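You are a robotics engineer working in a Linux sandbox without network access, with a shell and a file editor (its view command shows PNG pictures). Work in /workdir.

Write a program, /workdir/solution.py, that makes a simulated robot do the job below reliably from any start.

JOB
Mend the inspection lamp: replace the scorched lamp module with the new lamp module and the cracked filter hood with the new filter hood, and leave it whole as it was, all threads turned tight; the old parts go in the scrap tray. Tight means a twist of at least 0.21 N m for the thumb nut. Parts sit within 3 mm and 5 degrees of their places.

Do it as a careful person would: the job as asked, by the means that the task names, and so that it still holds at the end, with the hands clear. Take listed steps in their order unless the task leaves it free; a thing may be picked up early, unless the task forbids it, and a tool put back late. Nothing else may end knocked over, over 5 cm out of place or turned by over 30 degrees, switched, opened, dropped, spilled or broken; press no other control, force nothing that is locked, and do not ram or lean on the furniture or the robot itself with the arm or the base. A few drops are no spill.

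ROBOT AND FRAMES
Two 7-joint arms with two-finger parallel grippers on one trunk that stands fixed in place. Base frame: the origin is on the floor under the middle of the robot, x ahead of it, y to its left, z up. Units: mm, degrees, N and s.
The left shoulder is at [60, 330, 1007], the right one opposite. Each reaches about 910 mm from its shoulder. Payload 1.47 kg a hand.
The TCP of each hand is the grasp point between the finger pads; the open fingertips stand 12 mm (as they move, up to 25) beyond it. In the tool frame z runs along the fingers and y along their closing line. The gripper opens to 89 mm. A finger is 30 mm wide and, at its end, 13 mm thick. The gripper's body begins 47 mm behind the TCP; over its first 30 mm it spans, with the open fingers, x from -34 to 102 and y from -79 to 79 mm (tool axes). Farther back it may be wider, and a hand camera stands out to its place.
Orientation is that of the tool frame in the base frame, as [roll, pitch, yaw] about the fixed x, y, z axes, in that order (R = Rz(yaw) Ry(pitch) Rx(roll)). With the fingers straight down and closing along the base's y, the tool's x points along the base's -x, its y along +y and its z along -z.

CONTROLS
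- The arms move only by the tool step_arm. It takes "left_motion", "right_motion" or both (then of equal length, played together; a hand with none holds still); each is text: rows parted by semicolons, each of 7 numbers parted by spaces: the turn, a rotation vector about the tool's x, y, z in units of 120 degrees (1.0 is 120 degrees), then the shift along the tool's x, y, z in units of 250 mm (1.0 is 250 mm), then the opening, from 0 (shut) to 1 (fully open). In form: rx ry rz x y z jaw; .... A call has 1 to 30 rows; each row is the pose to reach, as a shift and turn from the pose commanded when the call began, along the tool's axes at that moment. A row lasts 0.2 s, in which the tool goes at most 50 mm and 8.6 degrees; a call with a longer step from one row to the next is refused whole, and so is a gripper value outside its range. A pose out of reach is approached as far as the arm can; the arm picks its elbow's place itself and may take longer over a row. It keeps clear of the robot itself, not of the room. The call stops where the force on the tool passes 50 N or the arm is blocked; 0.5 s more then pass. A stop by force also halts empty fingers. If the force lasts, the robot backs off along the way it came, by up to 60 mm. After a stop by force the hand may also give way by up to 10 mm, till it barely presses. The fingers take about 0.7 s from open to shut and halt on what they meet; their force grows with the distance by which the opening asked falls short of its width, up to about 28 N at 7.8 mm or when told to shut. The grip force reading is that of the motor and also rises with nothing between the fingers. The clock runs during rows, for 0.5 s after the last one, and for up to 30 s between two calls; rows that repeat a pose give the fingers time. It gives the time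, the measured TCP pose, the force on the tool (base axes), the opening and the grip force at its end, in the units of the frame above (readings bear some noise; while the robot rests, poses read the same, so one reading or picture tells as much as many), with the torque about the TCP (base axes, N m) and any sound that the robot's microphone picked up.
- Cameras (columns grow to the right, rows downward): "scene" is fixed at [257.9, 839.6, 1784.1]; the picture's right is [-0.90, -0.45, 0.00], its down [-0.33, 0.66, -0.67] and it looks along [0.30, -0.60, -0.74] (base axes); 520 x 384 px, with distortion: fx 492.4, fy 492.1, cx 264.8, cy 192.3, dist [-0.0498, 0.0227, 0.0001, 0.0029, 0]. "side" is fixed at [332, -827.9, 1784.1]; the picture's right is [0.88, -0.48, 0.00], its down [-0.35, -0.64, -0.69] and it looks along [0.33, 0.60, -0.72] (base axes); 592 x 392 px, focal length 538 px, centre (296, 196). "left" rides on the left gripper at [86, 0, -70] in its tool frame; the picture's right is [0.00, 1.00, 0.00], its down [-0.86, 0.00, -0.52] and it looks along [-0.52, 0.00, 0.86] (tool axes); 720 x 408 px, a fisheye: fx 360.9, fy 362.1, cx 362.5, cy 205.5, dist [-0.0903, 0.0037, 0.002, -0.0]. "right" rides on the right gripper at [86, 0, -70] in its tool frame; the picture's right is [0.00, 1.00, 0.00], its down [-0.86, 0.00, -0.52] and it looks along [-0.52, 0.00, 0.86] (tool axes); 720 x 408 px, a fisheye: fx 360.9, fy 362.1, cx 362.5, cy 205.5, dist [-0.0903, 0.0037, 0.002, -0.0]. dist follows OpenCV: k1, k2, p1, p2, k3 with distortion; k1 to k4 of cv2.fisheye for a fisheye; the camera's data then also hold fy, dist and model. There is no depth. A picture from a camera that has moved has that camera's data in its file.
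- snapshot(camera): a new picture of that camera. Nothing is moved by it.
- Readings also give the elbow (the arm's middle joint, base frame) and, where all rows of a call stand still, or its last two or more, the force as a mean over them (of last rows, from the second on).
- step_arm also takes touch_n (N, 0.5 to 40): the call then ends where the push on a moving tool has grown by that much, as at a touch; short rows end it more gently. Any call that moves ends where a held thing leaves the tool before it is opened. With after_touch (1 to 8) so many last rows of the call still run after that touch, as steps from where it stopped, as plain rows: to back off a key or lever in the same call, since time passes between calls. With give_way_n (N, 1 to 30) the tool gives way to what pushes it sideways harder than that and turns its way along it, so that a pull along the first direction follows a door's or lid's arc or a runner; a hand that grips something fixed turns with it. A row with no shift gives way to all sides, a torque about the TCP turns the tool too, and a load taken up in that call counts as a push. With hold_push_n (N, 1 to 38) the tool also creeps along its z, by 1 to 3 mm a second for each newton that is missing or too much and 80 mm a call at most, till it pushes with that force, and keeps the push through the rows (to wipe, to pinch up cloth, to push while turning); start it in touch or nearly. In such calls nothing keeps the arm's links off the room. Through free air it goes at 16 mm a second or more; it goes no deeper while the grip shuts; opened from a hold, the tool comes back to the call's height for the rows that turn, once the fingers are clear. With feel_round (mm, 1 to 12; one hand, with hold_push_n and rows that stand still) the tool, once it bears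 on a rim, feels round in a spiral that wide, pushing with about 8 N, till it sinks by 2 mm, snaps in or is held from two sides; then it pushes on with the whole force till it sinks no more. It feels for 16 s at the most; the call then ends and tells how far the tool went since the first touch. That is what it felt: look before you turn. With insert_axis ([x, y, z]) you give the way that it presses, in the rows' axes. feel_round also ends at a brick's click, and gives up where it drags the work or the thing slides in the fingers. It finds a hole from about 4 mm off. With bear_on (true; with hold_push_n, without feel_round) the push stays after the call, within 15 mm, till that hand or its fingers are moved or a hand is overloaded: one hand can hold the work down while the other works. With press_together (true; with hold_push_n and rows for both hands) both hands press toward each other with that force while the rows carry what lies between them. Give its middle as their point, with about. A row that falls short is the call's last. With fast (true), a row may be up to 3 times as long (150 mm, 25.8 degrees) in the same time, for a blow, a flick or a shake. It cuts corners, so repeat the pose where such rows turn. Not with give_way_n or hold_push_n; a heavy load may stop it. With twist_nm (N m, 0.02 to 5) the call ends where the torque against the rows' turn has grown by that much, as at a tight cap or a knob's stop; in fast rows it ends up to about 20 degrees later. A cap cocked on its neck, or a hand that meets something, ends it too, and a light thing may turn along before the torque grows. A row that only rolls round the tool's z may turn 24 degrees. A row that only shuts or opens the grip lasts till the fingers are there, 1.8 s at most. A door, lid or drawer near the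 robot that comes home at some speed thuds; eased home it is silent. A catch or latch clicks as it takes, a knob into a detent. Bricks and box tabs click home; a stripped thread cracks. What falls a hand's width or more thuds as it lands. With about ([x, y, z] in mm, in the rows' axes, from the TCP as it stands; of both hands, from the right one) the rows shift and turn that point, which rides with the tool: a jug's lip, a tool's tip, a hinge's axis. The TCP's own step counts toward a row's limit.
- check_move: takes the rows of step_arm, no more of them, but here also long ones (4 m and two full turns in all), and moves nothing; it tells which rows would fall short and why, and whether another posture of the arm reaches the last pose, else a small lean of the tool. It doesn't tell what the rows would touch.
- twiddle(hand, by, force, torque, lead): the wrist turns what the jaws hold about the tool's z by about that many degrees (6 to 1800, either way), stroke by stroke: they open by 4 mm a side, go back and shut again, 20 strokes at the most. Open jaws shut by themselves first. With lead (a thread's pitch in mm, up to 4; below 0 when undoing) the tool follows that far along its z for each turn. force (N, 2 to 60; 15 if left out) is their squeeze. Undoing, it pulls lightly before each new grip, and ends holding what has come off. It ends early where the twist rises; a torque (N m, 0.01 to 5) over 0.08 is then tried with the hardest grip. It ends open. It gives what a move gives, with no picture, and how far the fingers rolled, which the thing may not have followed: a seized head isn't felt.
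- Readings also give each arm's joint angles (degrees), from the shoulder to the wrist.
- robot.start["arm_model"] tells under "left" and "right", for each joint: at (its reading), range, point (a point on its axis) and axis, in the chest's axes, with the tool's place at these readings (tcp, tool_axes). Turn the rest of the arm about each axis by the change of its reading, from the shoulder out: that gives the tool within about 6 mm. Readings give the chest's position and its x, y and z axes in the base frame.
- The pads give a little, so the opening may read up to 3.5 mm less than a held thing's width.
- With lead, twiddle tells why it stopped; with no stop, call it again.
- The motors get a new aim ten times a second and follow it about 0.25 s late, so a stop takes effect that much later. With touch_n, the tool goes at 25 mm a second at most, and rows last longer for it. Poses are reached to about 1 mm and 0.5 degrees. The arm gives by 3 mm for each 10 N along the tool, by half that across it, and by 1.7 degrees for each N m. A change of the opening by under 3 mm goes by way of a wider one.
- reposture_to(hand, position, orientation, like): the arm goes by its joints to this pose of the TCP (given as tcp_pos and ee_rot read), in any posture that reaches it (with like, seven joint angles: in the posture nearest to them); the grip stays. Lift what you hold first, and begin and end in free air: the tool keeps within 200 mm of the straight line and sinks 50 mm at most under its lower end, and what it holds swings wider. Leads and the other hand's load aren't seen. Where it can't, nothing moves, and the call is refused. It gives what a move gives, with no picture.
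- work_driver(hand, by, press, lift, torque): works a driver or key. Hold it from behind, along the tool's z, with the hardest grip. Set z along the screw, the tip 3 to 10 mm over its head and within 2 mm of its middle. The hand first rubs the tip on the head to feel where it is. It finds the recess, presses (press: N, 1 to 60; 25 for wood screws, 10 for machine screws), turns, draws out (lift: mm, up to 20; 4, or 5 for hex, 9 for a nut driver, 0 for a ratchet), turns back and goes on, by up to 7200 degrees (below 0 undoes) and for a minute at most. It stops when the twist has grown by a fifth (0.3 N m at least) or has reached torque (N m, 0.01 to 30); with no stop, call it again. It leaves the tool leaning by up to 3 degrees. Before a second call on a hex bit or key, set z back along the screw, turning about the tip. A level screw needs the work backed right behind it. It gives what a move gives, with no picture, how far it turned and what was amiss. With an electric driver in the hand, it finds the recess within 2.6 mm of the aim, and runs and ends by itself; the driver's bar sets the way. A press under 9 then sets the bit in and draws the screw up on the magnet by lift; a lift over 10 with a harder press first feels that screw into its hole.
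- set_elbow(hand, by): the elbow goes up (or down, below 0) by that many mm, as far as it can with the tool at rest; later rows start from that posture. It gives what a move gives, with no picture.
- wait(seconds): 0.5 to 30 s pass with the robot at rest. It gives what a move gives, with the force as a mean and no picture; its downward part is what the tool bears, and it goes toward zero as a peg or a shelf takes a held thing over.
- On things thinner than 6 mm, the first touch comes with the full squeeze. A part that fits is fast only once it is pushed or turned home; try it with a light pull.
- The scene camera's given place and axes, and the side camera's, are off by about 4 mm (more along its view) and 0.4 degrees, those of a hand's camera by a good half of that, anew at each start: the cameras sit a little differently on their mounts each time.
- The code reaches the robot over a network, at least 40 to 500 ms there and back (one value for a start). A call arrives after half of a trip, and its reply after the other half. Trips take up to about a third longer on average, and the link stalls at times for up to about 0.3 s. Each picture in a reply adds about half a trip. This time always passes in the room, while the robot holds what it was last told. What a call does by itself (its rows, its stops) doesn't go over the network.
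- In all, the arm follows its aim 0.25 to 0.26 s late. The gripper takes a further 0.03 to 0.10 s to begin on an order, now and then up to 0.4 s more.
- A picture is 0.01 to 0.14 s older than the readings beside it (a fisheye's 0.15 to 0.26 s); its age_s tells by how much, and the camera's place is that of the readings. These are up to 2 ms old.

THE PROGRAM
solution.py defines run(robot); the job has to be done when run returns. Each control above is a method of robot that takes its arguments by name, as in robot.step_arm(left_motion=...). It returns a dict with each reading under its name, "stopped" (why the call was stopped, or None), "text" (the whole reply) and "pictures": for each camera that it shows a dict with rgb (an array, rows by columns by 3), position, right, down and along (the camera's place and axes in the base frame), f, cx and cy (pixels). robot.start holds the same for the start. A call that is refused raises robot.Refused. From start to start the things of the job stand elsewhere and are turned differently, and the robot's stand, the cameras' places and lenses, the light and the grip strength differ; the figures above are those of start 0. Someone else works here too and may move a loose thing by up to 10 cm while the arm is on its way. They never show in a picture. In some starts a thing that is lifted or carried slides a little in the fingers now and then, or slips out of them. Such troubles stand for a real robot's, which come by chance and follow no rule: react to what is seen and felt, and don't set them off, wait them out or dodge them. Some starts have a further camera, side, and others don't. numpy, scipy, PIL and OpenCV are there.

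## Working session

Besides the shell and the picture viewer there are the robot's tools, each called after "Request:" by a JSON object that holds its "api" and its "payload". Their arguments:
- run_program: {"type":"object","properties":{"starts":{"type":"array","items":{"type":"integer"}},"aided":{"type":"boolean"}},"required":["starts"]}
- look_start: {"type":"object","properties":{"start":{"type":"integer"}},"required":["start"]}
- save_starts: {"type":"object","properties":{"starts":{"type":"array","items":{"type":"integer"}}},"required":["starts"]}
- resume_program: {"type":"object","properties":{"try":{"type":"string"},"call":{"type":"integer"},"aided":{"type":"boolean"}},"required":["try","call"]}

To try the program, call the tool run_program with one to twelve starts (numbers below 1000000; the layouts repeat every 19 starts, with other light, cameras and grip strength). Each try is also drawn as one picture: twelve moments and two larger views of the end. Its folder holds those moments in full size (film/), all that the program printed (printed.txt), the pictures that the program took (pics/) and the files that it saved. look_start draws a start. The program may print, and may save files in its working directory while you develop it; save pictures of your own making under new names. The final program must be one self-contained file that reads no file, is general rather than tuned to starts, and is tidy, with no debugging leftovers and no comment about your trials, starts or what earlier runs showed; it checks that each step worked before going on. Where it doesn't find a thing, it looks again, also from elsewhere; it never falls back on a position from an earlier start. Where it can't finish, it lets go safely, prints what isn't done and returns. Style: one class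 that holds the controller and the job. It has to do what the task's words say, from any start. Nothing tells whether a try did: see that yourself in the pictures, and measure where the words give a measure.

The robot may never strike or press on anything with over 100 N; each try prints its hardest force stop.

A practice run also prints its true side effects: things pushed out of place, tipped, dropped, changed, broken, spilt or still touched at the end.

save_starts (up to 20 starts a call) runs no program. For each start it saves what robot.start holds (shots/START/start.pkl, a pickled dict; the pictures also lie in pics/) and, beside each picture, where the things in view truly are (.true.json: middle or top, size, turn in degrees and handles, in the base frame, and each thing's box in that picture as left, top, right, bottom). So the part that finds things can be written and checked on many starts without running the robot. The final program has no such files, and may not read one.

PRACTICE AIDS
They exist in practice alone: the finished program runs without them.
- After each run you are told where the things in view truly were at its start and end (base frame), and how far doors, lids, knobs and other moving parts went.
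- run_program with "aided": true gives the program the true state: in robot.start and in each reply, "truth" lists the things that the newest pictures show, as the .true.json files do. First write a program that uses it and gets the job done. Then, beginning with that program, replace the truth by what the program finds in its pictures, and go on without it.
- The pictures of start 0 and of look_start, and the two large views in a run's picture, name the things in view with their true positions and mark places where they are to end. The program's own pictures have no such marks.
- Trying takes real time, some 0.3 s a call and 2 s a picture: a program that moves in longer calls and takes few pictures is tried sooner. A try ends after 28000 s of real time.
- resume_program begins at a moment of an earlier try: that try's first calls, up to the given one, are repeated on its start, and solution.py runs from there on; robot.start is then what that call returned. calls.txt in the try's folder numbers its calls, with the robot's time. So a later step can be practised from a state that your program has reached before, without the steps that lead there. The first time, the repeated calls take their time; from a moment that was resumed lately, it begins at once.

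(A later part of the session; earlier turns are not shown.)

```bash
cd /workdir && cat src/a_geometry.py src/b_pictures.py src/c_edges.py
```

```text
"""Mend the inspection lamp: new lamp module, new filter hood, old parts into the scrap tray.

Poses are 4 x 4 matrices in the base frame (mm, degrees). A part's origin is the middle of its
underside, with z up and x along its length.
"""
from functools import partial
from itertools import combinations, product
from types import SimpleNamespace

import cv2
import numpy as np
from numpy.linalg import inv, norm
from scipy.spatial.transform import Rotation

UP = np.array([0.0, 0.0, 1.0])
FINGERS_DOWN = np.diag([-1.0, 1.0, -1.0])


# ---------------------------------------------------------------- geometry

def turn(x=0.0, y=0.0, z=0.0):
    """Rotation matrix of a rotation vector."""
    return Rotation.from_rotvec([x, y, z], degrees=True).as_matrix()


def frame(position=(0, 0, 0), rotation=np.eye(3)):
    pose = np.eye(4)
    pose[:3, :3], pose[:3, 3] = rotation, position
    return pose


def upright(position, yaw=0.0):
    return frame(position, turn(z=yaw))


def nudge(change):
    """Pose of a small change: three shifts and a rotation vector."""
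    return frame(change[:3], turn(*change[3:6]))


def moved(pose, by):
    return frame(pose[:3, 3] + by, pose[:3, :3])


def apply(pose, points):
    return np.asarray(points) @ pose[:3, :3].T + pose[:3, 3]


def heading(vector):
    return np.degrees(np.arctan2(vector[1], vector[0]))


def nearest_angle(angle, to, period=360):
    return angle + period * np.round((to - angle) / period)


def tool_axes(yaw, lean=0.0):
    """Fingers down; at yaw 0 the camera is on the robot's side, and a lean raises it."""
    return turn(z=yaw) @ FINGERS_DOWN @ turn(y=lean)


def yaw_and_lean(tool):
    """A tool pose's yaw, and the rotation vector of what is left."""
    _, _, z, w = Rotation.from_matrix(tool[:3, :3] @ FINGERS_DOWN).as_quat()
    yaw = np.degrees(2 * np.arctan2(z, w))
    return yaw, Rotation.from_matrix(tool_axes(yaw).T @ tool[:3, :3]).as_rotvec(degrees=True)


def apart(a, b):
    """Level distance between two poses."""
    return norm(a[:2, 3] - b[:2, 3])


def tilt(pose):
    return np.degrees(np.arccos(np.clip(pose[2, 2], -1, 1)))


def box_points(xs, ys, zs):
    return np.array(list(product(xs, ys, zs)), float)


def fingertip(opening):
    """How far the fingertips stand beyond the TCP."""
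    return np.sqrt(55 ** 2 - (opening / 2 - 8) ** 2) - 29.5


# ---------------------------------------------------------------- pictures

def make_view(picture):
    """A picture with its camera model and the colour channels that the parts stand out in."""
    rgb = picture["rgb"].astype(np.float32)
    pale = (np.ptp(rgb, axis=2) < 0.25 * rgb.max(axis=2)) & (rgb.min(axis=2) > 70)
    rgb /= np.median(rgb[pale], axis=0) if pale.sum() > 500 else 160.0
    r, g, b = cv2.split(cv2.GaussianBlur(rgb, (0, 0), 0.7))
    light = (r + g + b) / 3
    tints = {"brass": np.minimum(np.minimum(r, g) - b, 3 * g - 1.6 * r),
             "violet": np.minimum(b - g, 3 * (b - g) - 4 * (g - r)),
             "red": r - np.maximum(g, b),
             "brown": 2 * np.minimum(3 * (g - b), 2 * (r - g) - (g - b))}
    channels = {name: np.maximum(tint, 0) / (0.3 * light + 0.25) for name, tint in tints.items()}
    colour = np.ptp([r, g, b], axis=0)
    channels.update(light=2 * np.sqrt(light), dark=-2 * np.sqrt(light), grey=np.minimum(0.62 - light, light / 5 - colour))
    axes = np.column_stack([picture["right"], picture["down"], picture["along"]])
    fisheye = picture.get("model") == "fisheye"
    dist = picture.get("dist")
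    return SimpleNamespace(
        rgb=cv2.merge([r, g, b]), channels=channels, fisheye=fisheye,
        camera=frame(picture["position"], Rotation.from_matrix(axes).as_matrix()),
        lens=np.array([[picture["f"], 0, picture["cx"]],
                       [0, picture.get("fy", picture["f"]), picture["cy"]], [0, 0, 1]], float),
        dist=np.zeros(5) if dist is None else np.array(dist, float),
        clear=np.ones(light.shape, np.uint8))


def project(view, points, camera=None):
    """Pixels of base-frame points; those that are not before the camera land far outside."""
    local = apply(inv(view.camera if camera is None else camera), points)
    ahead = local[:, 2] > 0.2 * norm(local, axis=1)
    local[~ahead] = UP
    if view.fisheye:
        pixels = cv2.fisheye.distortPoints((local[:, :2] / local[:, 2:])[None], view.lens, view.dist)
    else:
        pixels = cv2.projectPoints(local, np.zeros(3), np.zeros(3), view.lens, view.dist)[0]
    return np.where(ahead[:, None], pixels.reshape(-1, 2), -1e4)


def rays(view, pixels):
    """Unit directions in the base frame that these pixels look along."""
    undistort = cv2.fisheye.undistortPoints if view.fisheye else cv2.undistortPoints
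    flat = undistort(np.array(pixels, float).reshape(-1, 1, 2), view.lens, view.dist).reshape(-1, 2)
    along = np.column_stack([flat, np.ones(len(flat))]) @ view.camera[:3, :3].T
    return along / norm(along, axis=1, keepdims=True)


def on_level(view, pixels, height):
    """Where these pixels meet the level plane at that height."""
    along, eye = rays(view, pixels), view.camera[:3, 3]
    return eye + along * ((height - eye[2]) / np.minimum(along[:, 2], -0.05))[:, None]


def meeting(eye_a, a, eye_b, b):
    """Where two rays come closest: the point, the gap left, and how far it is along each."""
    s, t = np.linalg.lstsq(np.column_stack([a, -b]), eye_b - eye_a, rcond=None)[0]
    return (t * (eye_a + s * a) + s * (eye_b + t * b)) / (s + t), norm(eye_a + s * a - eye_b - t * b), s, t


def sample(image, pixels):
    """Values of an image at an array of pixels; zero outside it."""
    pixels = np.asarray(pixels, np.float32)
    values = cv2.remap(image, np.atleast_2d(pixels[..., 0]), np.atleast_2d(pixels[..., 1]),
                       cv2.INTER_NEAREST if image.dtype == np.uint8 else cv2.INTER_LINEAR)
    return values.reshape(pixels.shape[:-1] + image.shape[2:])


def hide(view, points):
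    """Mark the part of the picture that a convex body covers."""
    pixels = project(view, points)
    pixels = pixels[pixels[:, 0] > -5e3].astype(np.int32)
    if len(pixels) > 2:
        cv2.fillConvexPoly(view.clear, cv2.convexHull(pixels), 0)


def hide_hand(view, tool, opening):
    """Mark the fingers, their links and the dark corners outside the lens."""
    if view.fisheye:
        rows, columns = np.indices(view.clear.shape)
        radius = np.hypot(columns - view.lens[0, 2], rows - view.lens[1, 2])
        view.clear[radius > 0.97 * view.lens[0, 0]] = 0
    half, end = opening / 2, fingertip(opening)
    across = np.linspace(-16, 16, 5)
    for side in (-1, 1):
        hide(view, apply(tool, box_points(across, side * np.array([half - 1, half + 16]),
                                          np.linspace(end - 40, end + 1.5, 5))))
        hide(view, apply(tool, box_points(across * 1.3, side * np.array([0.6 * half, half + 26]),
                                          np.linspace(-60, end - 38, 5))))


def blobs(view, channel, level):
    """Outlines (pixel arrays) of the patches of a colour; thin lines do not part them."""
    mask = (view.channels[channel] > level) & (view.clear > 0)
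    mask = cv2.morphologyEx(mask.astype(np.uint8), cv2.MORPH_CLOSE, np.ones((7, 7), np.uint8))
    outlines = cv2.findContours(mask, cv2.RETR_EXTERNAL, cv2.CHAIN_APPROX_NONE)[0]
    return [outline[:, 0].astype(float) for outline in outlines if len(outline) >= 4]


def bare_table(view):
    """Mask of the pixels that are pale, grey and smooth."""
    light = cv2.GaussianBlur(view.rgb.mean(axis=2), (0, 0), 1.0)
    steep = np.hypot(*np.gradient(light))
    bare = (np.ptp(view.rgb, axis=2) < 0.4 * light) & (light > 0.5) & (light < 1.35) & (steep < 0.03)
    return bare.astype(np.uint8) * view.clear


# ---------------------------------------------------------------- edge models
# An edge is (channel, rows of point, tangent, outward direction): the channel falls outward.
# The channel "either" stands for a step in brightness whichever way it goes.

def arc(centre, radius, middle=0.0, span=360.0):
    count = max(2, int(span / 360 * (16 + 2.5 * radius)))
    angles = np.radians(middle + span * ((np.arange(count) + 0.5) / count - 0.5))
    out = np.column_stack([np.cos(angles), np.sin(angles), np.zeros(count)])
    return np.hstack([centre + radius * out, np.cross(UP, out), out])


def inward(rows):
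    return rows * np.repeat([1, 1, -1], 3)


def line(start, end, out, count):
    start, end = np.array(start, float), np.array(end, float)
    points = start + (np.arange(count)[:, None] + 0.5) / count * (end - start)
    return np.hstack([points, np.tile([*(end - start) / norm(end - start), *out], (count, 1))])


def slab(length, width, top, eye, corner, depth=0.0, taper=0.0):
    """Outline of a level plate, or of a box with tapering walls under it, without the corners."""
    rows = []
    for (half, run, count), yaw in zip([(length / 2, width / 2, 14), (width / 2, length / 2, 24)] * 2,
                                       (0, 90, 180, 270)):
        out, along, _ = turn(z=yaw).T
        middle = half * out + top * UP
        if (eye - middle) @ (depth * out - taper * UP) > 0:
            middle -= taper * out + depth * UP
        rows.append(line(middle - (run - corner) * along, middle + (run - corner) * along, out, count))
    return np.vstack(rows)


def block(centre, half, eye):
    """Outline of a box from any side: the edges between the faces that are seen and those that are not."""
    rows = []
    for run, a, b in product(range(3), (-1, 1), (-1, 1)):
        along, first, second = np.roll(np.eye(3), -run, axis=0) * [[1], [a], [b]]
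        middle = centre + half * (first + second)
        if ((eye - middle) @ first > 0) != ((eye - middle) @ second > 0):
            rows.append(line(middle - half * along, middle + half * along, first + second, int(half[run] / 3) + 1))
    return np.vstack(rows)


def barrel(foot, radius, height, eye, bottom=True, sides=True):
    """Outline of an upright cylinder as seen from the eye."""
    foot = np.array(foot, float)
    facing = heading(eye - foot)
    half = np.degrees(np.arccos(min(1.0, radius / (norm((eye - foot)[:2]) + 1e-6))))
    rows = [arc(foot + height * UP, radius, facing + 180, 360 - 2 * half)]
    if sides and half > 45:
        for side in (-1, 1):
            out = turn(z=facing + side * half)[:, 0]
            rows.append(line(foot + radius * out, foot + radius * out + height * UP, out, 6))
    if bottom and half > 10:
        rows.append(arc(foot, radius, facing, 2 * half))
    return np.vstack(rows)


def edge_steps(view, pose, edges, reach):
    """Look across each edge for the step that belongs to it, up to `reach` mm away.

    Gives the points (in the part's frame), their normals and found places in the picture,
    and whether a step was found at all.
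    """
    rows = np.vstack([r for _, r in edges])
    names = np.concatenate([[name] * len(r) for name, r in edges])
    at, along, out = (project(view, apply(pose, rows[:, :3] + d)) for d in (0, rows[:, 3:6], rows[:, 6:]))
    normal = (along - at)[:, ::-1] * [1, -1]
    normal /= norm(normal, axis=1, keepdims=True) + 1e-9
    normal *= np.where(np.sum(normal * (out - at), axis=1) < 0, -1, 1)[:, None]
    seen = np.all([sample(view.clear, at + k * normal) for k in (-2, 0, 2)], axis=0)
    rows, names, at, normal = rows[seen], names[seen], at[seen], normal[seen]
    if len(rows) < 8:
        return None
    limit = np.maximum(2.0, reach * view.lens[0, 0] / norm(apply(pose, rows[:, :3]) - view.camera[:3, 3], axis=1))
    offsets = np.arange(-np.ceil(limit.max()) - 2, np.ceil(limit.max()) + 2.1, 0.5)
    pixels = at[:, None] + offsets[:, None] * normal[:, None]
    fall = np.zeros((len(rows), len(offsets) - 4))
    for name in set(names):
        values = sample(view.channels["light" if name == "either" else name], pixels[names == name])
        drop = values[:, :-4] - values[:, 4:]
        fall[names == name] = np.abs(drop) if name == "either" else drop
    clear = sample(view.clear, pixels)
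    fall *= clear[:, :-4] * clear[:, 4:]
    offsets, each = offsets[2:-2], np.arange(len(rows))
    best = np.argmax((fall * np.exp(-0.5 * (offsets / limit[:, None]) ** 2))[:, 1:-1], axis=1) + 1
    for _ in range(2):
        best = np.clip(best + np.argmax([fall[each, best + k] for k in (-1, 0, 1)], axis=0) - 1, 1, len(offsets) - 2)
    before, peak, after = (fall[each, best + k] for k in (-1, 0, 1))
    offset = offsets[best] + 0.5 * np.clip((before - after) / (2 * (before - 2 * peak + after) - 1e-9), -1, 1)
    found = (peak > 0.06) & (np.abs(offset) <= limit)
    return rows[:, :3], normal, at + offset[:, None] * normal, found


def fit(views, model, pose, freedom, reach=4.0, mount_freedom=np.zeros(6)):
    """Fit a part's edge model to the views, and with `mount_freedom` the camera's mount too.

    `freedom` gives the spread of the pose's three shifts and three turns, in its own axes.
    Gives the pose, the share and number of edge points that agree with it, the doubt left
    about its place (mm) and the mount's correction.
    """
    spread = np.concatenate([freedom, mount_freedom]).astype(float)
    free, change = np.flatnonzero(spread), np.zeros(12)
    edges = [model(apply(inv(pose), view.camera[:3, 3])) for view in views]

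    def misses(change):
        part, mount = pose @ nudge(change), nudge(change[6:])
        return np.concatenate([np.sum((project(v, apply(part, points), v.camera @ mount) - places) * normal, axis=1)
                               for v, (points, normal, places, _) in steps])

    for distance in (reach, reach, reach / 2, 1.0, 0.6):
        steps = [(view, edge_steps(SimpleNamespace(**{**vars(view), "camera": view.camera @ nudge(change[6:])}),
                                   pose @ nudge(change), edge, distance)) for view, edge in zip(views, edges)]
        steps = [(view, step) for view, step in steps if step is not None]
        if not steps:
            return SimpleNamespace(pose=pose, share=0.0, count=0, doubt=np.inf, mount=np.eye(4))
        found = np.concatenate([step[3] for _, step in steps])
        miss = misses(change)
        slope = np.column_stack([(misses(change + 0.01 * np.eye(12)[k]) - miss) / 0.01 for k in free])
        update = np.zeros(len(free))
        for softness in np.geomspace(1 + distance, 0.5, 6):
            weight = found / (1 + ((miss + slope @ update) / softness) ** 2)
            doubt = inv(slope.T @ (weight[:, None] * slope) + np.diag(spread[free] ** -2.0))
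            update = -doubt @ (slope.T @ (weight * miss) + change[free] / spread[free] ** 2)
        change[free] += update
    agree = found & (np.abs(misses(change)) < 1.0)
    return SimpleNamespace(pose=pose @ nudge(change), share=agree.mean(), count=agree.sum(),
                           doubt=np.sqrt(doubt[0, 0] + doubt[1, 1]), mount=nudge(change[6:]))
```

```bash
cd /workdir && cat src/d_parts.py
```

```text
# ---------------------------------------------------------------- the parts

STUD_PLACES = (-98.0, 98.0)     # along the lamp
SOCKET_PLACES = (-52.0, 0.0, 52.0)
SOCKET_FLOOR, HOUSING_TOP, HOOD_SEAT, NUT_SEAT, STUD_TOP = 38.0, 46.0, 48.0, 70.0, 85.0
THREAD_LENGTH, PITCH = 7.0, 1.25
LAMP_LEVELS = (SOCKET_FLOOR, HOUSING_TOP, HOOD_SEAT, NUT_SEAT, NUT_SEAT + THREAD_LENGTH)
TRAY_FLOOR = 4.0
GAP = 7.0                       # between an open finger and the part


def nut_edges(eye):
    return [("brass", barrel((0, 0, 0), 14.05, 18, eye, bottom=False)), ("brass", inward(arc(18 * UP, 3.85)))]


def module_edges(eye):
    led = barrel(18.6 * UP, 3.0, 1.7, eye, sides=False)
    return [("either", arc(22 * UP, 15.4)), ("either", arc(22 * UP, 13.0)), ("violet", led), ("dark", led)]


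def scorched_edges(eye):
    return [("brown", barrel((0, 0, 0), 15.4, 22, eye, bottom=False)), ("brown", inward(arc(22 * UP, 13.0)))]


def hood_edges(eye):
    return [("violet", slab(145.6, 39.8, 22, eye, corner=2))]


def tipped_edges(eye):
    """A hood from any side: its body and ears, and its window from above or through the open underside."""
    ears = block(20 * UP, (113, 15, 2), eye)
    edges = [("dark", block(11 * UP, (76.5, 25, 11), eye)), ("dark", ears[np.abs(ears[:, 0]) > 80])]
    if eye[2] > 22 + 0.2 * abs(eye[1]):
        edges += hood_edges(eye)
    elif eye[2] < -0.7 * abs(eye[1]):
        edges.append(("violet", slab(146, 41, 19, eye, corner=2, depth=19)))
    return edges


def stud_edges(eye):
    return [("light", barrel((NUT_SEAT + 2) * UP, 3.0, STUD_TOP - NUT_SEAT - 2, eye, bottom=False))]


def tray_edges(eye):
    return [("red", slab(270, 150, 25, eye, corner=15, depth=25, taper=4))]


# size: length, width, height.
# patch: channel, level, length, width and height of the coloured patch that gives the part away.
# least: the share of its edge points that must be found.
# play: how far it may be from where the fingers took it (three shifts, three turns).
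# pull: the force (N) that lifting it may take.
# grasps: lean about the closing line, lean across it, and the fingertips' height over its underside;
#         for a tipped hood also the place along it and the face.
LEANED = [(lean, 0, 2.5) for lean in (15, -15, 25, -25, 35, -35)]
NUT = dict(size=(28, 28, 18), edges=nut_edges, patch=("brass", 0.6, 30, 30, 12), least=0.45,
           play=(0.1, 0.5, 2, 0, 0, 0), pull=8, grasps=[(0, 0, 3.0)] + LEANED)
MODULE = dict(size=(31, 31, 22), edges=module_edges, patch=("violet", 0.4, 7, 7, 19.4), least=0.27,
              play=(0.1, 0.5, 2, 0, 0, 0), pull=18, grasps=[(0, 0, 10.5)] + LEANED)
SCORCHED = dict(size=(31, 31, 22), edges=scorched_edges, patch=("brown", 0.5, 33, 33, 17), least=0.33,
                play=(0.1, 0.5, 2, 0, 0, 0), pull=18, grasps=[(0, 0, 10.5), (8, 0, 10.5), (-8, 0, 10.5)] + LEANED)
HOOD = dict(size=(226, 50, 22), edges=hood_edges, patch=("violet", 0.6, 146, 40, 22), least=0.45,
            play=(3, 1, 2, 0.5, 3, 1), pull=8, grasps=list(product((0, 10, -10, 20, -20), (0, 8, -8, 16, -16), [3.0])))
TIPPED_GRASPS = [(lean, side_lean, (50 if face % 2 else 22) - depth, along, face)
                 for lean, side_lean, depth, along, face
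                 in product((0, -15), (0, 10, -10, 20, -20), (19, 13), (-22, -38, -54), range(4))]
TRAY = dict(size=(270, 150, 25), edges=tray_edges, patch=("red", 0.6, 270, 150, 18), least=0.45)


def make_part(name, kind, pose=None, seat=None):
    """`seat` is the part's place in the lamp while it is fitted there.

    `hand` and `hold` (the tool's pose in the part's frame) are set while the part is held.
    """
    return SimpleNamespace(name=name, pose=pose, seat=seat, hand=None, hold=None,
                           round=kind["size"][0] == kind["size"][1], **kind)


def is_hood(part):
    return part.patch is HOOD["patch"]


def grasp(part, lean, side_lean, tip_height, along=0.0, face=0):
    """The tool's pose in the part's frame; `face` counts quarter turns about the part's length, from its top."""
    width, height = part.size[1:][::-1 if face % 2 else 1]
    rolled = frame((along, 0, part.size[2] / 2), turn(x=90 * face)) @ frame(-height / 2 * UP)
    rotation = FINGERS_DOWN @ turn(side_lean, lean)
    tips = box_points((-15, 15), (-width / 2 - 4, width / 2 + 4), [6]) @ rotation.T
    return rolled @ frame((tip_height - tips[:, 2].min()) * UP, rotation) @ frame([0, 0, 6 - fingertip(width)])


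def span(part, hold):
    """How wide the part is between the fingers, which may hold it a little askew."""
    across = np.abs(hold[1:3, 1])
    return part.size[1 + across.argmax()] * across.max() + 19 * across.min()


def hand_points(width):
    """Points on the outside of the hand (tool frame), from gripping that width to letting it go."""
    half, end = width / 2, fingertip(width)
    fingers = [box_points((-15, -5, 5, 15), side * np.array([half + 2, half + GAP + thickness]), [end - back])
               for side in (-1, 1) for back, thickness in ((0, 13), (15, 14), (30, 20), (45, 26))]
    palm = box_points(np.linspace(-34, 34, 6), np.linspace(-79, 79, 13), [-47])
    camera = box_points(np.linspace(46, 102, 5), np.linspace(-45, 45, 8), [-47])
    wrist = box_points((-40, 40), (-40, 40), (-150, -250))
    return np.vstack(fingers + [palm, camera, wrist])


def body_points(part):
    """Points along the outline of a part's underside and top."""
    length, width, height = part.size
    if part.round:
        return np.vstack([arc(z * UP, width / 2)[::3, :3] for z in (0, height)])
    return box_points(np.linspace(-length / 2, length / 2, 17), (-width / 2, width / 2), (0, height))


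def guess_poses(view, part, level):
    """Poses on that level that the patches of the part's colour suggest."""
    channel, strength, length, width, height = part.patch
    poses = []
    for outline in blobs(view, channel, strength):
        points = on_level(view, outline, level + height)[:, :2].astype(np.float32)
        centre, extent, angle = cv2.minAreaRect(points)
        if part.round:
            if 0.3 * width < min(extent) and max(extent) < 1.9 * width:
                poses.append(upright([*centre, level]))
            continue
        for seen, yaw in ((extent, angle), (extent[::-1], angle + 90)):
            if 0.3 * length < seen[0] < length + 25 and 0.5 * width < seen[1] < width + 25:
                slack = [(-gap, gap) if gap > 3 else (0,) for gap in (np.array([length, width]) - seen) / 2]
                poses += [upright([*centre, level], yaw) @ frame([*shift, 0]) for shift in product(*slack)]
    return poses


def guess_tipped(views, channel, strength, length):
    """Poses whose x runs along a patch of that length, of which two views show all or most."""
    sights = []
    for view in views:
        for outline in blobs(view, channel, strength):
            run = outline @ np.linalg.svd(outline - outline.mean(axis=0), False)[2][0]
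            if np.ptp(run) > 40:
                ends = [outline[np.abs(run - end) < 0.05 * np.ptp(run)].mean(axis=0) for end in (run.min(), run.max())]
                sights.append((view.camera[:3, 3], rays(view, ends)))
    poses = []
    for ((eye_a, a), (eye_b, b)), order in product(combinations(sights, 2), (1, -1)):
        if norm(eye_a - eye_b) > 60:
            (start, gap, s, _), (end, other_gap, t, _) = (meeting(eye_a, a[k], eye_b, b[::order][k]) for k in (0, 1))
            if max(gap, other_gap) < 12 and min(s, t) > 100 and 0.65 < norm(end - start) / length < 1.15:
                along = (end - start) / norm(end - start)
                for middle in (start + length / 2 * along, end - length / 2 * along):
                    if all(norm(middle - pose[:3, 3]) > 10 for pose in poses):
                        poses.append(frame(middle, turn(z=heading(along)) @ turn(y=-np.degrees(np.arcsin(along[2])))))
    return poses


def fit_tipped(views, guess):
    """The best fit of a hood that lies along the guess, whatever its roll."""
    views = sorted(views, key=lambda view: apart(view.camera, guess))[:6]
    starts = [guess @ frame(rotation=turn(x=roll)) @ frame(-16 * UP) for roll in range(0, 360, 20)]
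    for reach in (10, 5):
        fits = [fit(views, tipped_edges, start, (8, 8, 8, 15, 6, 6), reach) for start in starts]
        fits.sort(key=lambda f: -f.share)
        starts = [found.pose for found in fits[:4]]
    return fits[0]


def locate_lamp(views):
    """The lamp's rough pose: two brass patches a stud distance apart, each seen from two sides."""
    sights = []
    for view in views:
        for outline in blobs(view, "brass", 0.6):
            (column, row), radius = cv2.minEnclosingCircle(outline.astype(np.float32))
            middle, rim = rays(view, [(column, row), (column, row + radius + 0.5)])
            sights.append((view.camera[:3, 3], middle, 15.5 / norm(rim - middle)))
    nuts = []
    for (eye_a, a, far_a), (eye_b, b, far_b) in combinations(sights, 2):
        if norm(eye_a - eye_b) > 60 and a @ b < 0.99:
            point, gap, s, t = meeting(eye_a, a, eye_b, b)
            if gap < 8 + 0.012 * max(s, t) and 0.7 < s / far_a < 1.4 and 0.7 < t / far_b < 1.4:
                nuts.append(point)
    best, best_score = None, 0.0
    for a, b in combinations(nuts, 2):
        error = np.hypot(norm(a - b) - np.ptp(STUD_PLACES), a[2] - b[2])
        if error < 20:
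            pose = upright((a + b) / 2 - (NUT_SEAT + 9) * UP, nearest_angle(heading(a - b), 90, 180))
            window = apply(pose, box_points(np.linspace(-65, 65, 7), (-10, 0, 10), [NUT_SEAT]))
            violet = sorted(np.mean(sample(v.channels["violet"], project(v, window)) > 0.5) for v in views)
            score = sum(violet) - error / 40
            if violet[-2] > 0.4 and score > best_score:
                best, best_score = pose, score
    return best
```

```bash
cd /workdir && sed -n 1,420p src/e_robot.py
```

```text
# ---------------------------------------------------------------- the robot and its job

SIDES = {"left": 1, "right": -1}
OTHER = {"left": "right", "right": "left"}
SHOULDER = (60.0, 330.0, 0.0)   # in the chest's axes, for the left arm
WRIST_BACK, WRIST_ASIDE = 246.8, 76.0
WORK_REACH, FULL_REACH = 638.0, 643.0    # from the shoulder to the wrist
ELBOW_OUT = [-105, 60, 135, 125, -40, 100, -80]    # a posture from which the arm can cross the body
FULL_OPENING = 89.0
TRAVEL_HEIGHT, SURVEY_HEIGHT = 150.0, 330.0    # of the TCP over the table
STROKE = (30.0, 300.0)          # wrist angles between which a nut is turned
TIGHT = 0.21                    # N m
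MAP_CELL, MAP_SIZE = 4.0, 301
NEAR_MISSES = [(0, 0, 0), (1.5, 0, 0), (-1.5, 0, 0), (0, 1.5, 0), (0, -1.5, 0)]
TRIES, STROKES = 12, 18


class LampRepair:
    """Controls the robot and does the job."""

    def __init__(self, robot):
        self.robot = robot
        self.reading = dict(robot.start)
        chest = frame(self.reading["chest position"], np.transpose(self.reading["chest axes"]))
        self.shoulder = {hand: apply(chest, np.multiply(SHOULDER, (1, side, 1))) for hand, side in SIDES.items()}
        self.aim = {hand: self.tool(hand) for hand in SIDES}
        self.opening = {hand: FULL_OPENING for hand in SIDES}
        self.mount = {hand: np.eye(4) for hand in SIDES}
        self.heard = ""
        self.lamp = make_part("lamp", dict(size=(230, 80, HOUSING_TOP), edges=self.lamp_edges, patch=None, least=0.3))
        self.tray = make_part("scrap tray", TRAY)
        self.nuts = [make_part("thumb nut", NUT, seat=np.array([x, 0, NUT_SEAT])) for x in STUD_PLACES]
        self.old_hood = make_part("cracked hood", HOOD, seat=HOOD_SEAT * UP)
        self.new_hood = make_part("new hood", HOOD)
        self.old_module = make_part("scorched module", SCORCHED)
        self.new_module = make_part("new module", MODULE)
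        self.parts = [*self.nuts, self.old_hood, self.new_hood, self.old_module, self.new_module]
        self.socket = None
        self.bare = None
        self.map_corner = None
        self.bench_depth = None

    @property
    def table(self):
        return self.lamp.pose[2, 3]

    # ------------------------------------------------------------ moving

    def tool(self, hand):
        """The measured pose of a hand."""
        rotation = Rotation.from_euler("xyz", self.reading[f"{hand}_ee_rot"], degrees=True)
        return frame(self.reading[f"{hand}_tcp_pos"], rotation.as_matrix())

    def stretch(self, hand, tool):
        """How far the wrist is from the shoulder at this pose."""
        along = tool[:3, 2]
        back = tool[:3, 3] - WRIST_BACK * along - self.shoulder[hand]
        return np.hypot(norm(back - (back @ along) * along) - WRIST_ASIDE, back @ along)

    def reachable(self, hand, tool):
        """The pose, drawn toward the shoulder as far as the arm needs it."""
        for _ in range(8):
            back = (self.shoulder[hand] - tool[:3, 3]) * (1, 1, 0)
            tool = moved(tool, max(0.0, self.stretch(hand, tool) - FULL_REACH) * back / norm(back))
        return tool

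    def yaw_at(self, hand, position, wrist):
        """The tool's yaw at a wrist angle, which counts from the arm's own direction."""
        return heading(position - self.shoulder[hand]) + SIDES[hand] * wrist

    def nearest_hand(self, pose):
        return min(SIDES, key=lambda hand: norm(self.shoulder[hand][:2] - pose[:2, 3]))

    def load(self, hand):
        """The part that a hand holds, if any."""
        return next((part for part in self.parts if part.hand == hand), None)

    def held_pose(self, part):
        return self.tool(part.hand) @ inv(part.hold)

    def check_load(self, hand):
        """Break off whatever is going on if the fingers have lost their part."""
        part = self.load(hand)
        if part and self.reading[f"{hand}_width"] < span(part, part.hold) / 2:
            part.pose, part.hand, part.seat = self.held_pose(part), None, None
            raise InterruptedError(f"the {part.name} has slipped out of the {hand} hand")

    def play(self, hand, poses, **options):
        """Go through the poses, one to a row. False if the hand was stopped or fell short on the way."""
        for first in range(0, len(poses), 30):
            steps = [inv(self.aim[hand]) @ pose for pose in poses[first:first + 30]]
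            rows = [[*Rotation.from_matrix(step[:3, :3]).as_rotvec(degrees=True) / 120, *step[:3, 3] / 250,
                     self.opening[hand] / FULL_OPENING] for step in steps]
            motion = ";".join(" ".join(f"{value:.5f}" for value in row) for row in rows)
            reply = self.robot.step_arm(**{f"{hand}_motion": motion}, **options)
            self.reading.update(reply)
            self.heard += "".join(line for line in reply["text"].splitlines() if line.startswith("heard"))
            through = not reply["stopped"] and "out of reach" not in reply["text"]
            asked, measured = self.aim[hand] @ steps[-1], self.tool(hand)
            if through and "hold_push_n" not in options:
                trust = 0.8 if norm(steps[-1][:3, 3]) > 20 else 0.35    # short moves mostly add scatter
                self.aim[hand] = moved(asked, trust * (measured - asked)[:3, 3])
            else:
                self.aim[hand] = measured
            self.check_load(hand)
            if not through:
                return False
        return True

    def move(self, hand, target, step=30.0, **options):
        """Go straight to a pose, turning the way that the wrist allows."""
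        start = self.aim[hand]
        (yaw_from, lean_from), (yaw_to, lean_to) = yaw_and_lean(start), yaw_and_lean(target)
        wrist = 180 + self.reading[f"{hand}_joint angles"][6]
        yaw_from = nearest_angle(yaw_from, self.yaw_at(hand, start[:3, 3], wrist))
        yaw_to = nearest_angle(yaw_to, self.yaw_at(hand, target[:3, 3], 160))
        shift = (target - start)[:3, 3]
        count = int(max(norm(shift) / step, np.hypot(yaw_to - yaw_from, norm(lean_to - lean_from)) / 8)) + 1
        poses = [self.reachable(hand, frame(start[:3, 3] + u * shift, tool_axes(yaw_from + u * (yaw_to - yaw_from))
                                            @ turn(*(lean_from + u * (lean_to - lean_from)))))
                 for u in np.arange(1, count + 1) / count]
        return self.play(hand, poses, **options)

    def shift(self, hand, by, **options):
        return self.move(hand, moved(self.aim[hand], by), **options)

    def grip(self, hand, opening):
        self.opening[hand] = opening
        self.play(hand, [self.aim[hand]])

    def rise(self, hand):
        """Go straight up to where the hand and its load clear the lamp."""
        missing = self.table + TRAVEL_HEIGHT - self.aim[hand][2, 3] if self.lamp.pose is not None else 0
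        return missing < 3 or self.shift(hand, missing * UP, step=20)

    def park(self, hand):
        """Take a hand out of the way, to its own side, with the elbow out."""
        pose = frame(self.shoulder[hand] + (290, 120 * SIDES[hand], 50), tool_axes(30 * SIDES[hand]))
        if apart(pose, self.aim[hand]) > 20:
            self.rise(hand)
            self.move(hand, pose)
        for _ in range(4):
            if np.abs(np.subtract(self.reading[f"{hand}_joint angles"], ELBOW_OUT)).max() < 45:
                break
            try:
                self.reading.update(self.robot.reposture_to(hand=hand, position=self.reading[f"{hand}_tcp_pos"],
                                                            orientation=self.reading[f"{hand}_ee_rot"], like=ELBOW_OUT))
                self.aim[hand] = self.tool(hand)
            except self.robot.Refused:
                self.shift(hand, (15, 0, 0))

    def travel(self, hand, tool):
        """Go over the top of things to a place above this pose, with the other hand out of the way."""
        self.park(OTHER[hand])
        above = moved(tool, max(0.0, self.table + TRAVEL_HEIGHT - tool[2, 3]) * UP)
        if self.rise(hand) and self.move(hand, above):
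            return True
        self.park(hand)
        return self.move(hand, above)

    def roll(self, hand, axis, angle, step, lead=0.0, **options):
        """Turn the hand about an upright axis, rising by the lead for each turn to the left."""
        start, count = self.aim[hand], int(np.ceil(abs(angle) / step))
        poses = [upright(axis + lead * a / 360 * UP, a) @ frame(-axis) @ start
                 for a in angle * np.arange(1, count + 1) / count]
        return self.play(hand, poses, **options)

    # ------------------------------------------------------------ seeing

    def look(self, hand, masked=True):
        """A view from a hand's camera; as a rule without the fingers and what they hold."""
        self.reading.update(self.robot.wait(seconds=0.5))
        self.check_load(hand)
        view = make_view(self.robot.snapshot(camera=hand)["pictures"][hand])
        view.camera = view.camera @ self.mount[hand]
        if masked:
            hide_hand(view, self.tool(hand), self.reading[f"{hand}_width"])
            if self.load(hand):
                hide(view, apply(self.held_pose(self.load(hand)), body_points(self.load(hand)) * 1.08))
        return view

    def look_at(self, hand, point, rotation, place):
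        """A view with the point at that place in the tool's frame, or as near as the arm can."""
        self.travel(hand, frame(point - rotation @ place, rotation))
        return self.look(hand)

    def survey(self, hand, spots):
        """Views from high over these spots."""
        self.rise(hand)
        if not self.load(hand):
            self.opening[hand] = FULL_OPENING
        return [self.look_at(hand, np.array([x, y, self.table]), tool_axes(0), (-90, 0, SURVEY_HEIGHT))
                for x, y in spots]

    def on_show(self):
        """The parts that can be seen in the lamp."""
        fitted = [part for part in self.parts if part.seat is not None]
        covered = any(not part.round for part in fitted)
        return [part for part in fitted if not covered or part.seat[2] > SOCKET_FLOOR]

    def lamp_edges(self, eye):
        """The edge model of the lamp as it stands: its fitted parts and its bare studs."""
        pieces = [(part.edges, part.seat) for part in self.on_show()]
        pieces += [(stud_edges, np.array([x, 0, 0])) for x, nut in zip(STUD_PLACES, self.nuts) if nut.seat is None]
        return [(channel, rows + np.pad(place, (0, 6))) for edges, place in pieces for channel, rows in edges(eye - place)]

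    def put_down(self, part, pose):
        """Note a part's pose; what the lamp or the tray carries goes along with it."""
        for other in self.parts:
            if part is self.lamp and other.seat is not None:
                other.pose = pose @ frame(other.seat)
            elif part is self.tray and part.pose is not None and other.hand is None and self.in_tray(other):
                other.pose = pose @ inv(part.pose) @ other.pose
        part.pose = pose

    def over(self, thing, pose, margin=0.0):
        """Whether a pose lies over the lamp or the tray."""
        if thing.pose is None or pose is None:
            return False
        return np.all(np.abs((inv(thing.pose) @ pose)[:2, 3]) < np.divide(thing.size[:2], 2) + margin)

    def in_tray(self, part):
        return (self.over(self.tray, part.pose, -10) and part.edges is not tipped_edges
                and part.pose[2, 3] < self.table + TRAY_FLOOR + 25)

    def guesses(self, view, part, level):
        """Poses that a view suggests for the part, turned as like the last known one as may be."""
        if part is self.lamp:
            poses = [upright(pose[:3, 3], heading((part.pose if piece.round else pose)[:, 0]))
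                     for piece in self.on_show() for pose in guess_poses(view, piece, level + piece.seat[2])]
        else:
            poses = guess_poses(view, part, level)
        last = 0.0 if part.pose is None else heading(part.pose[:, 0])
        poses = [upright(pose[:3, 3], last if part.round else nearest_angle(heading(pose[:, 0]), last, 180))
                 for pose in poses]
        if part is self.lamp:
            poses = [pose @ frame(-piece.seat) for pose in poses for piece in self.on_show()
                     if abs(pose[2, 3] - piece.seat[2] - level) < 1]
        return poses

    def track(self, views, part, rise=0.0):
        """Measure a part that is about where it was; `rise` is the doubt about its height."""
        starts = [part.pose] + [frame(pose[:3, 3], part.pose[:3, :3])
                                for pose in self.guesses(views[0], part, part.pose[2, 3])
                                if 1.5 < apart(pose, part.pose) < 15]
        freedom = ((3, 3, rise, 0, 0, 0) if part.round else (2, 2, 2, 2, 1, 1) if part.edges is tipped_edges else
                   (3, 3, rise, 0, rise / 2, 3))
        found = max((fit(views, part.edges, start, freedom) for start in starts), key=lambda f: f.count)
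        if found.share < part.least or found.count < 15 or found.doubt > 1.5:
            return False
        self.put_down(part, found.pose)
        return True

    def may_lie_at(self, part, pose):
        """Whether a pose is clear of the part's twins."""
        return all(apart(pose, other.pose) > 20 for other in self.parts
                   if other is not part and other.patch is part.patch and other.pose is not None)

    def floors(self, part, pose):
        """The heights over the table at which the part may lie level there."""
        if part is not self.tray and self.over(self.tray, pose):
            return [TRAY_FLOOR, TRAY_FLOOR + self.old_hood.size[2]] if part.round else [TRAY_FLOOR]
        if part is not self.lamp and self.over(self.lamp, pose):
            return LAMP_LEVELS if part.round else [HOOD_SEAT]
        return [0.0]

    def identify(self, views, part):
        """Find a part that lies level anywhere in the views; two of them must agree."""
        levels = (0,) if part.pose is None else (0, SOCKET_FLOOR + 4, NUT_SEAT)
        sights = [(view, pose) for view in views for level in levels
                  for pose in self.guesses(view, part, self.table + level)
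                  if level == 0 or part is not self.lamp and self.over(self.lamp, pose)]
        freedom = (6, 6, 10, 0, 0, 0) if part.round else (6, 6, 10, 3, 3, 5) if is_hood(part) else (6, 6, 0, 0, 0, 5)
        matches = []
        for (first, pose), (second, other) in combinations(sights, 2):
            if (first is second or norm((pose - other)[:3, 3]) > 14
                    or any(norm((pose - known.pose)[:3, 3]) < 14 for known in matches)):
                continue
            found = fit([first, second], part.edges, pose, freedom, reach=8)
            height = found.pose[2, 3] - self.table
            floor = min(self.floors(part, found.pose), key=lambda level: abs(level - height))
            if (found.share > part.least + 0.1 and found.doubt < 2.5 and self.may_lie_at(part, found.pose)
                    and abs(height - floor) < 6 and tilt(found.pose) < 4):
                flat = upright([*found.pose[:2, 3], self.table + floor], heading(found.pose[:, 0]))
                matches.append(fit([first, second], part.edges, flat, np.multiply(freedom, (1, 1, 0, 0, 0, 1)), 6))
        if not matches:
            return False
        best = min(matches, key=lambda f: -f.share if part.pose is None else apart(f.pose, part.pose))
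        self.put_down(part, best.pose)
        return True

    def identify_tipped(self, views, hood):
        """Find a hood in any attitude, by its window or else by its grey body beside the lamp."""
        beside = [SimpleNamespace(**{**vars(view), "clear": view.clear.copy()}) for view in views]
        for view in beside:
            hide(view, apply(self.lamp.pose, body_points(self.lamp) * 1.05))
        for guesses in (guess_tipped(views, "violet", 0.6, 142), guess_tipped(beside, "grey", 0.0, 218)):
            guesses = [pose for pose in guesses if -10 < pose[2, 3] - self.table < 130
                       and apart(pose, hood.pose) < 400 and self.may_lie_at(hood, pose)]
            guesses.sort(key=lambda pose: apart(pose, hood.pose))
            fits = [fit_tipped(views, guess) for guess in guesses[:6]]
            fits = [found for found in fits if found.share > 0.55 and self.may_lie_at(hood, found.pose)]
            if fits:
                hood.pose, hood.edges = max(fits, key=lambda f: f.share).pose, tipped_edges
                return True
        return False

    def search(self, part):
        """Look for a part where it was last seen, then all over the table."""
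        last = (self.lamp if part.pose is None else part).pose
        hand, (x, y) = self.nearest_hand(last), last[:2, 3]
        rounds = [(hand, [(x, y - 60), (x, y + 60)]), (hand, [(x + 70, y + 150), (x + 70, y - 150)])]
        x, y = self.lamp.pose[:2, 3]
        for ahead, hand in product((0, -150, 110), (hand, OTHER[hand])):
            rounds.append((hand, [(x + ahead, y + SIDES[hand] * aside) for aside in (0, 130, 260)]))
        may_be_tipped, seen = is_hood(part) and part.pose is not None, []
        if may_be_tipped:
            part.edges = hood_edges
        for hand, spots in rounds:
            views = self.survey(hand, spots)
            seen += views
            if part is not self.lamp and not self.track(views, self.lamp):
                self.identify(views, self.lamp)
            if self.identify(views, part) or may_be_tipped and len(seen) > 2 and self.identify_tipped(seen, part):
                return
        raise RuntimeError(f"the {part.name} is nowhere to be seen")

    def find_lamp(self):
        """Find the lamp in the first pictures, or else by looking about with both hands."""
        views = [make_view(picture) for picture in self.robot.start["pictures"].values()]
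        for ahead, inward_by in product((360, 460, 260), (170, 40)):
            pose = locate_lamp(views)
            if pose is not None:
                return self.put_down(self.lamp, pose)
            views = views[:4]
            for hand, side in SIDES.items():
                self.move(hand, frame(self.shoulder[hand] + (ahead, -side * inward_by, 90), tool_axes(0)))
                views.append(self.look(hand))
        raise RuntimeError("the lamp is nowhere to be seen")

    def feel_height(self, hand, point):
        """The height at which the shut fingertips touch the top that is at about this point."""
        self.grip(hand, 0.0)
        tool = frame(point + fingertip(0) * UP, self.aim[hand][:3, :3])
        self.move(hand, moved(tool, 20 * UP), step=5, touch_n=5)
        if self.move(hand, moved(tool, -16 * UP), step=2, touch_n=4):
            return None
        self.shift(hand, 3 * UP)
        self.shift(hand, -6 * UP, step=0.6, touch_n=4)
        return self.tool(hand)[2, 3] - fingertip(0)

    def calibrate(self, hand):
        """Survey this hand's side, and measure its camera's mount and the lamp by eye and touch."""
        self.mount[hand] = np.eye(4)
        x, y = self.lamp.pose[:2, 3]
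        views = self.survey(hand, [(x, y + SIDES[hand] * aside) for aside in (230, 80)])
        self.put_down(self.lamp, fit(views, self.lamp.edges, self.lamp.pose, (15, 15, 15, 0, 0, 4), reach=14).pose)
        nut = min(self.nuts, key=lambda nut: norm(nut.pose[:2, 3] - self.shoulder[hand][:2]))
        top = apply(nut.pose, nut.size[2] * UP)
        views += [self.look_at(hand, top, tool_axes(self.yaw_at(hand, top, wrist)), (0, 0, 75))
                  for wrist in (30, 120, 210, 300)]
        found = fit(views, self.lamp.edges, self.lamp.pose, (9, 9, 9, 0, 0, 3), 7, (2, 2, 0, 0.25, 0.25, 0.25))
        self.put_down(self.lamp, found.pose)
        top = apply(nut.pose, nut.size[2] * UP)
        height = self.feel_height(hand, top) if found.share > 0.5 else None
        self.rise(hand)
        if height is None:
            return None
        found = fit(views, self.lamp.edges, moved(found.pose, (height - top[2]) * UP), (3, 3, 0, 0, 0, 1), 7,
                    (2, 2, 4, 0.25, 0.25, 0.25))
        self.mount[hand] = found.mount
        self.put_down(self.lamp, found.pose)
        for view in views:
            view.camera = view.camera @ found.mount
        return views[:2]

    def map_table(self, views):
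        """Note where these views show bare table; far behind the lamp, tall things may stand."""
        self.map_corner = self.lamp.pose[:3, 3] - MAP_CELL * (MAP_SIZE // 2) * np.array([1, 1, 0])
        self.bench_depth = self.lamp.pose[0, 3] + 130
        cells = MAP_CELL * np.arange(MAP_SIZE)
        points = self.map_corner + box_points(cells, cells, [0])
        self.bare = np.any([sample(bare_table(view), project(view, points).reshape(MAP_SIZE, MAP_SIZE, 2))
                            for view in views], axis=0).astype(np.uint8)

    def map_cells(self, points):
        return tuple(np.clip(np.round((points - self.map_corner)[:, :2] / MAP_CELL), 0, MAP_SIZE - 1).astype(int).T)

    # ------------------------------------------------------------ planning

    def obstacles(self, ignoring):
        """The known things as upright prisms: x, y, yaw, half length, half width, rounding, top."""
        things = [(self.lamp.pose, *self.lamp.size[:2], 0, HOUSING_TOP)]
        things += [(self.lamp.pose @ frame([x, 0, 0]), 0, 0, 8, STUD_TOP) for x in STUD_PLACES]
        length, width, height = self.tray.size
        for side in (-1, 1):
            things.append((self.tray.pose @ frame([side * (length / 2 - 3.5), 0, 0]), 7, width, 0, height))
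            things.append((self.tray.pose @ frame([0, side * (width / 2 - 3.5), 0]), length, 7, 0, height))
        if ignoring.edges is tipped_edges:
            things.append((self.lamp.pose, 2000, 2000, 0, 0))
        for part in self.parts:
            if part is not ignoring and part.pose is not None:
                length, width, height = part.size
                things.append((part.pose, *((0, 0, width / 2) if part.round else (length, width, 0)), height))
        return np.array([(*pose[:2, 3], np.radians(heading(pose[:, 0])), length / 2, width / 2, rounding,
                          pose[2, 3] + height) for pose, length, width, rounding, height in things])

    @staticmethod
    def clearances(points, obstacles):
        """The least distance from the points to each obstacle."""
        x, y, yaw, half_length, half_width, rounding, top = obstacles.T[:, :, None]
        dx, dy = points[:, 0] - x, points[:, 1] - y
        along = np.maximum(np.abs(dx * np.cos(yaw) + dy * np.sin(yaw)) - half_length, 0)
        across = np.maximum(np.abs(dy * np.cos(yaw) - dx * np.sin(yaw)) - half_width, 0)
        return np.hypot(np.maximum(np.hypot(along, across) - rounding, 0), np.maximum(points[:, 2] - top, 0)).min(axis=1)

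    def best_place(self, hand, part, hold, places):
        """Of these poses of the part and their like-looking turns, the easiest for the hand, with its cost."""
        obstacles, points = self.obstacles(part), hand_points(span(part, hold))
```

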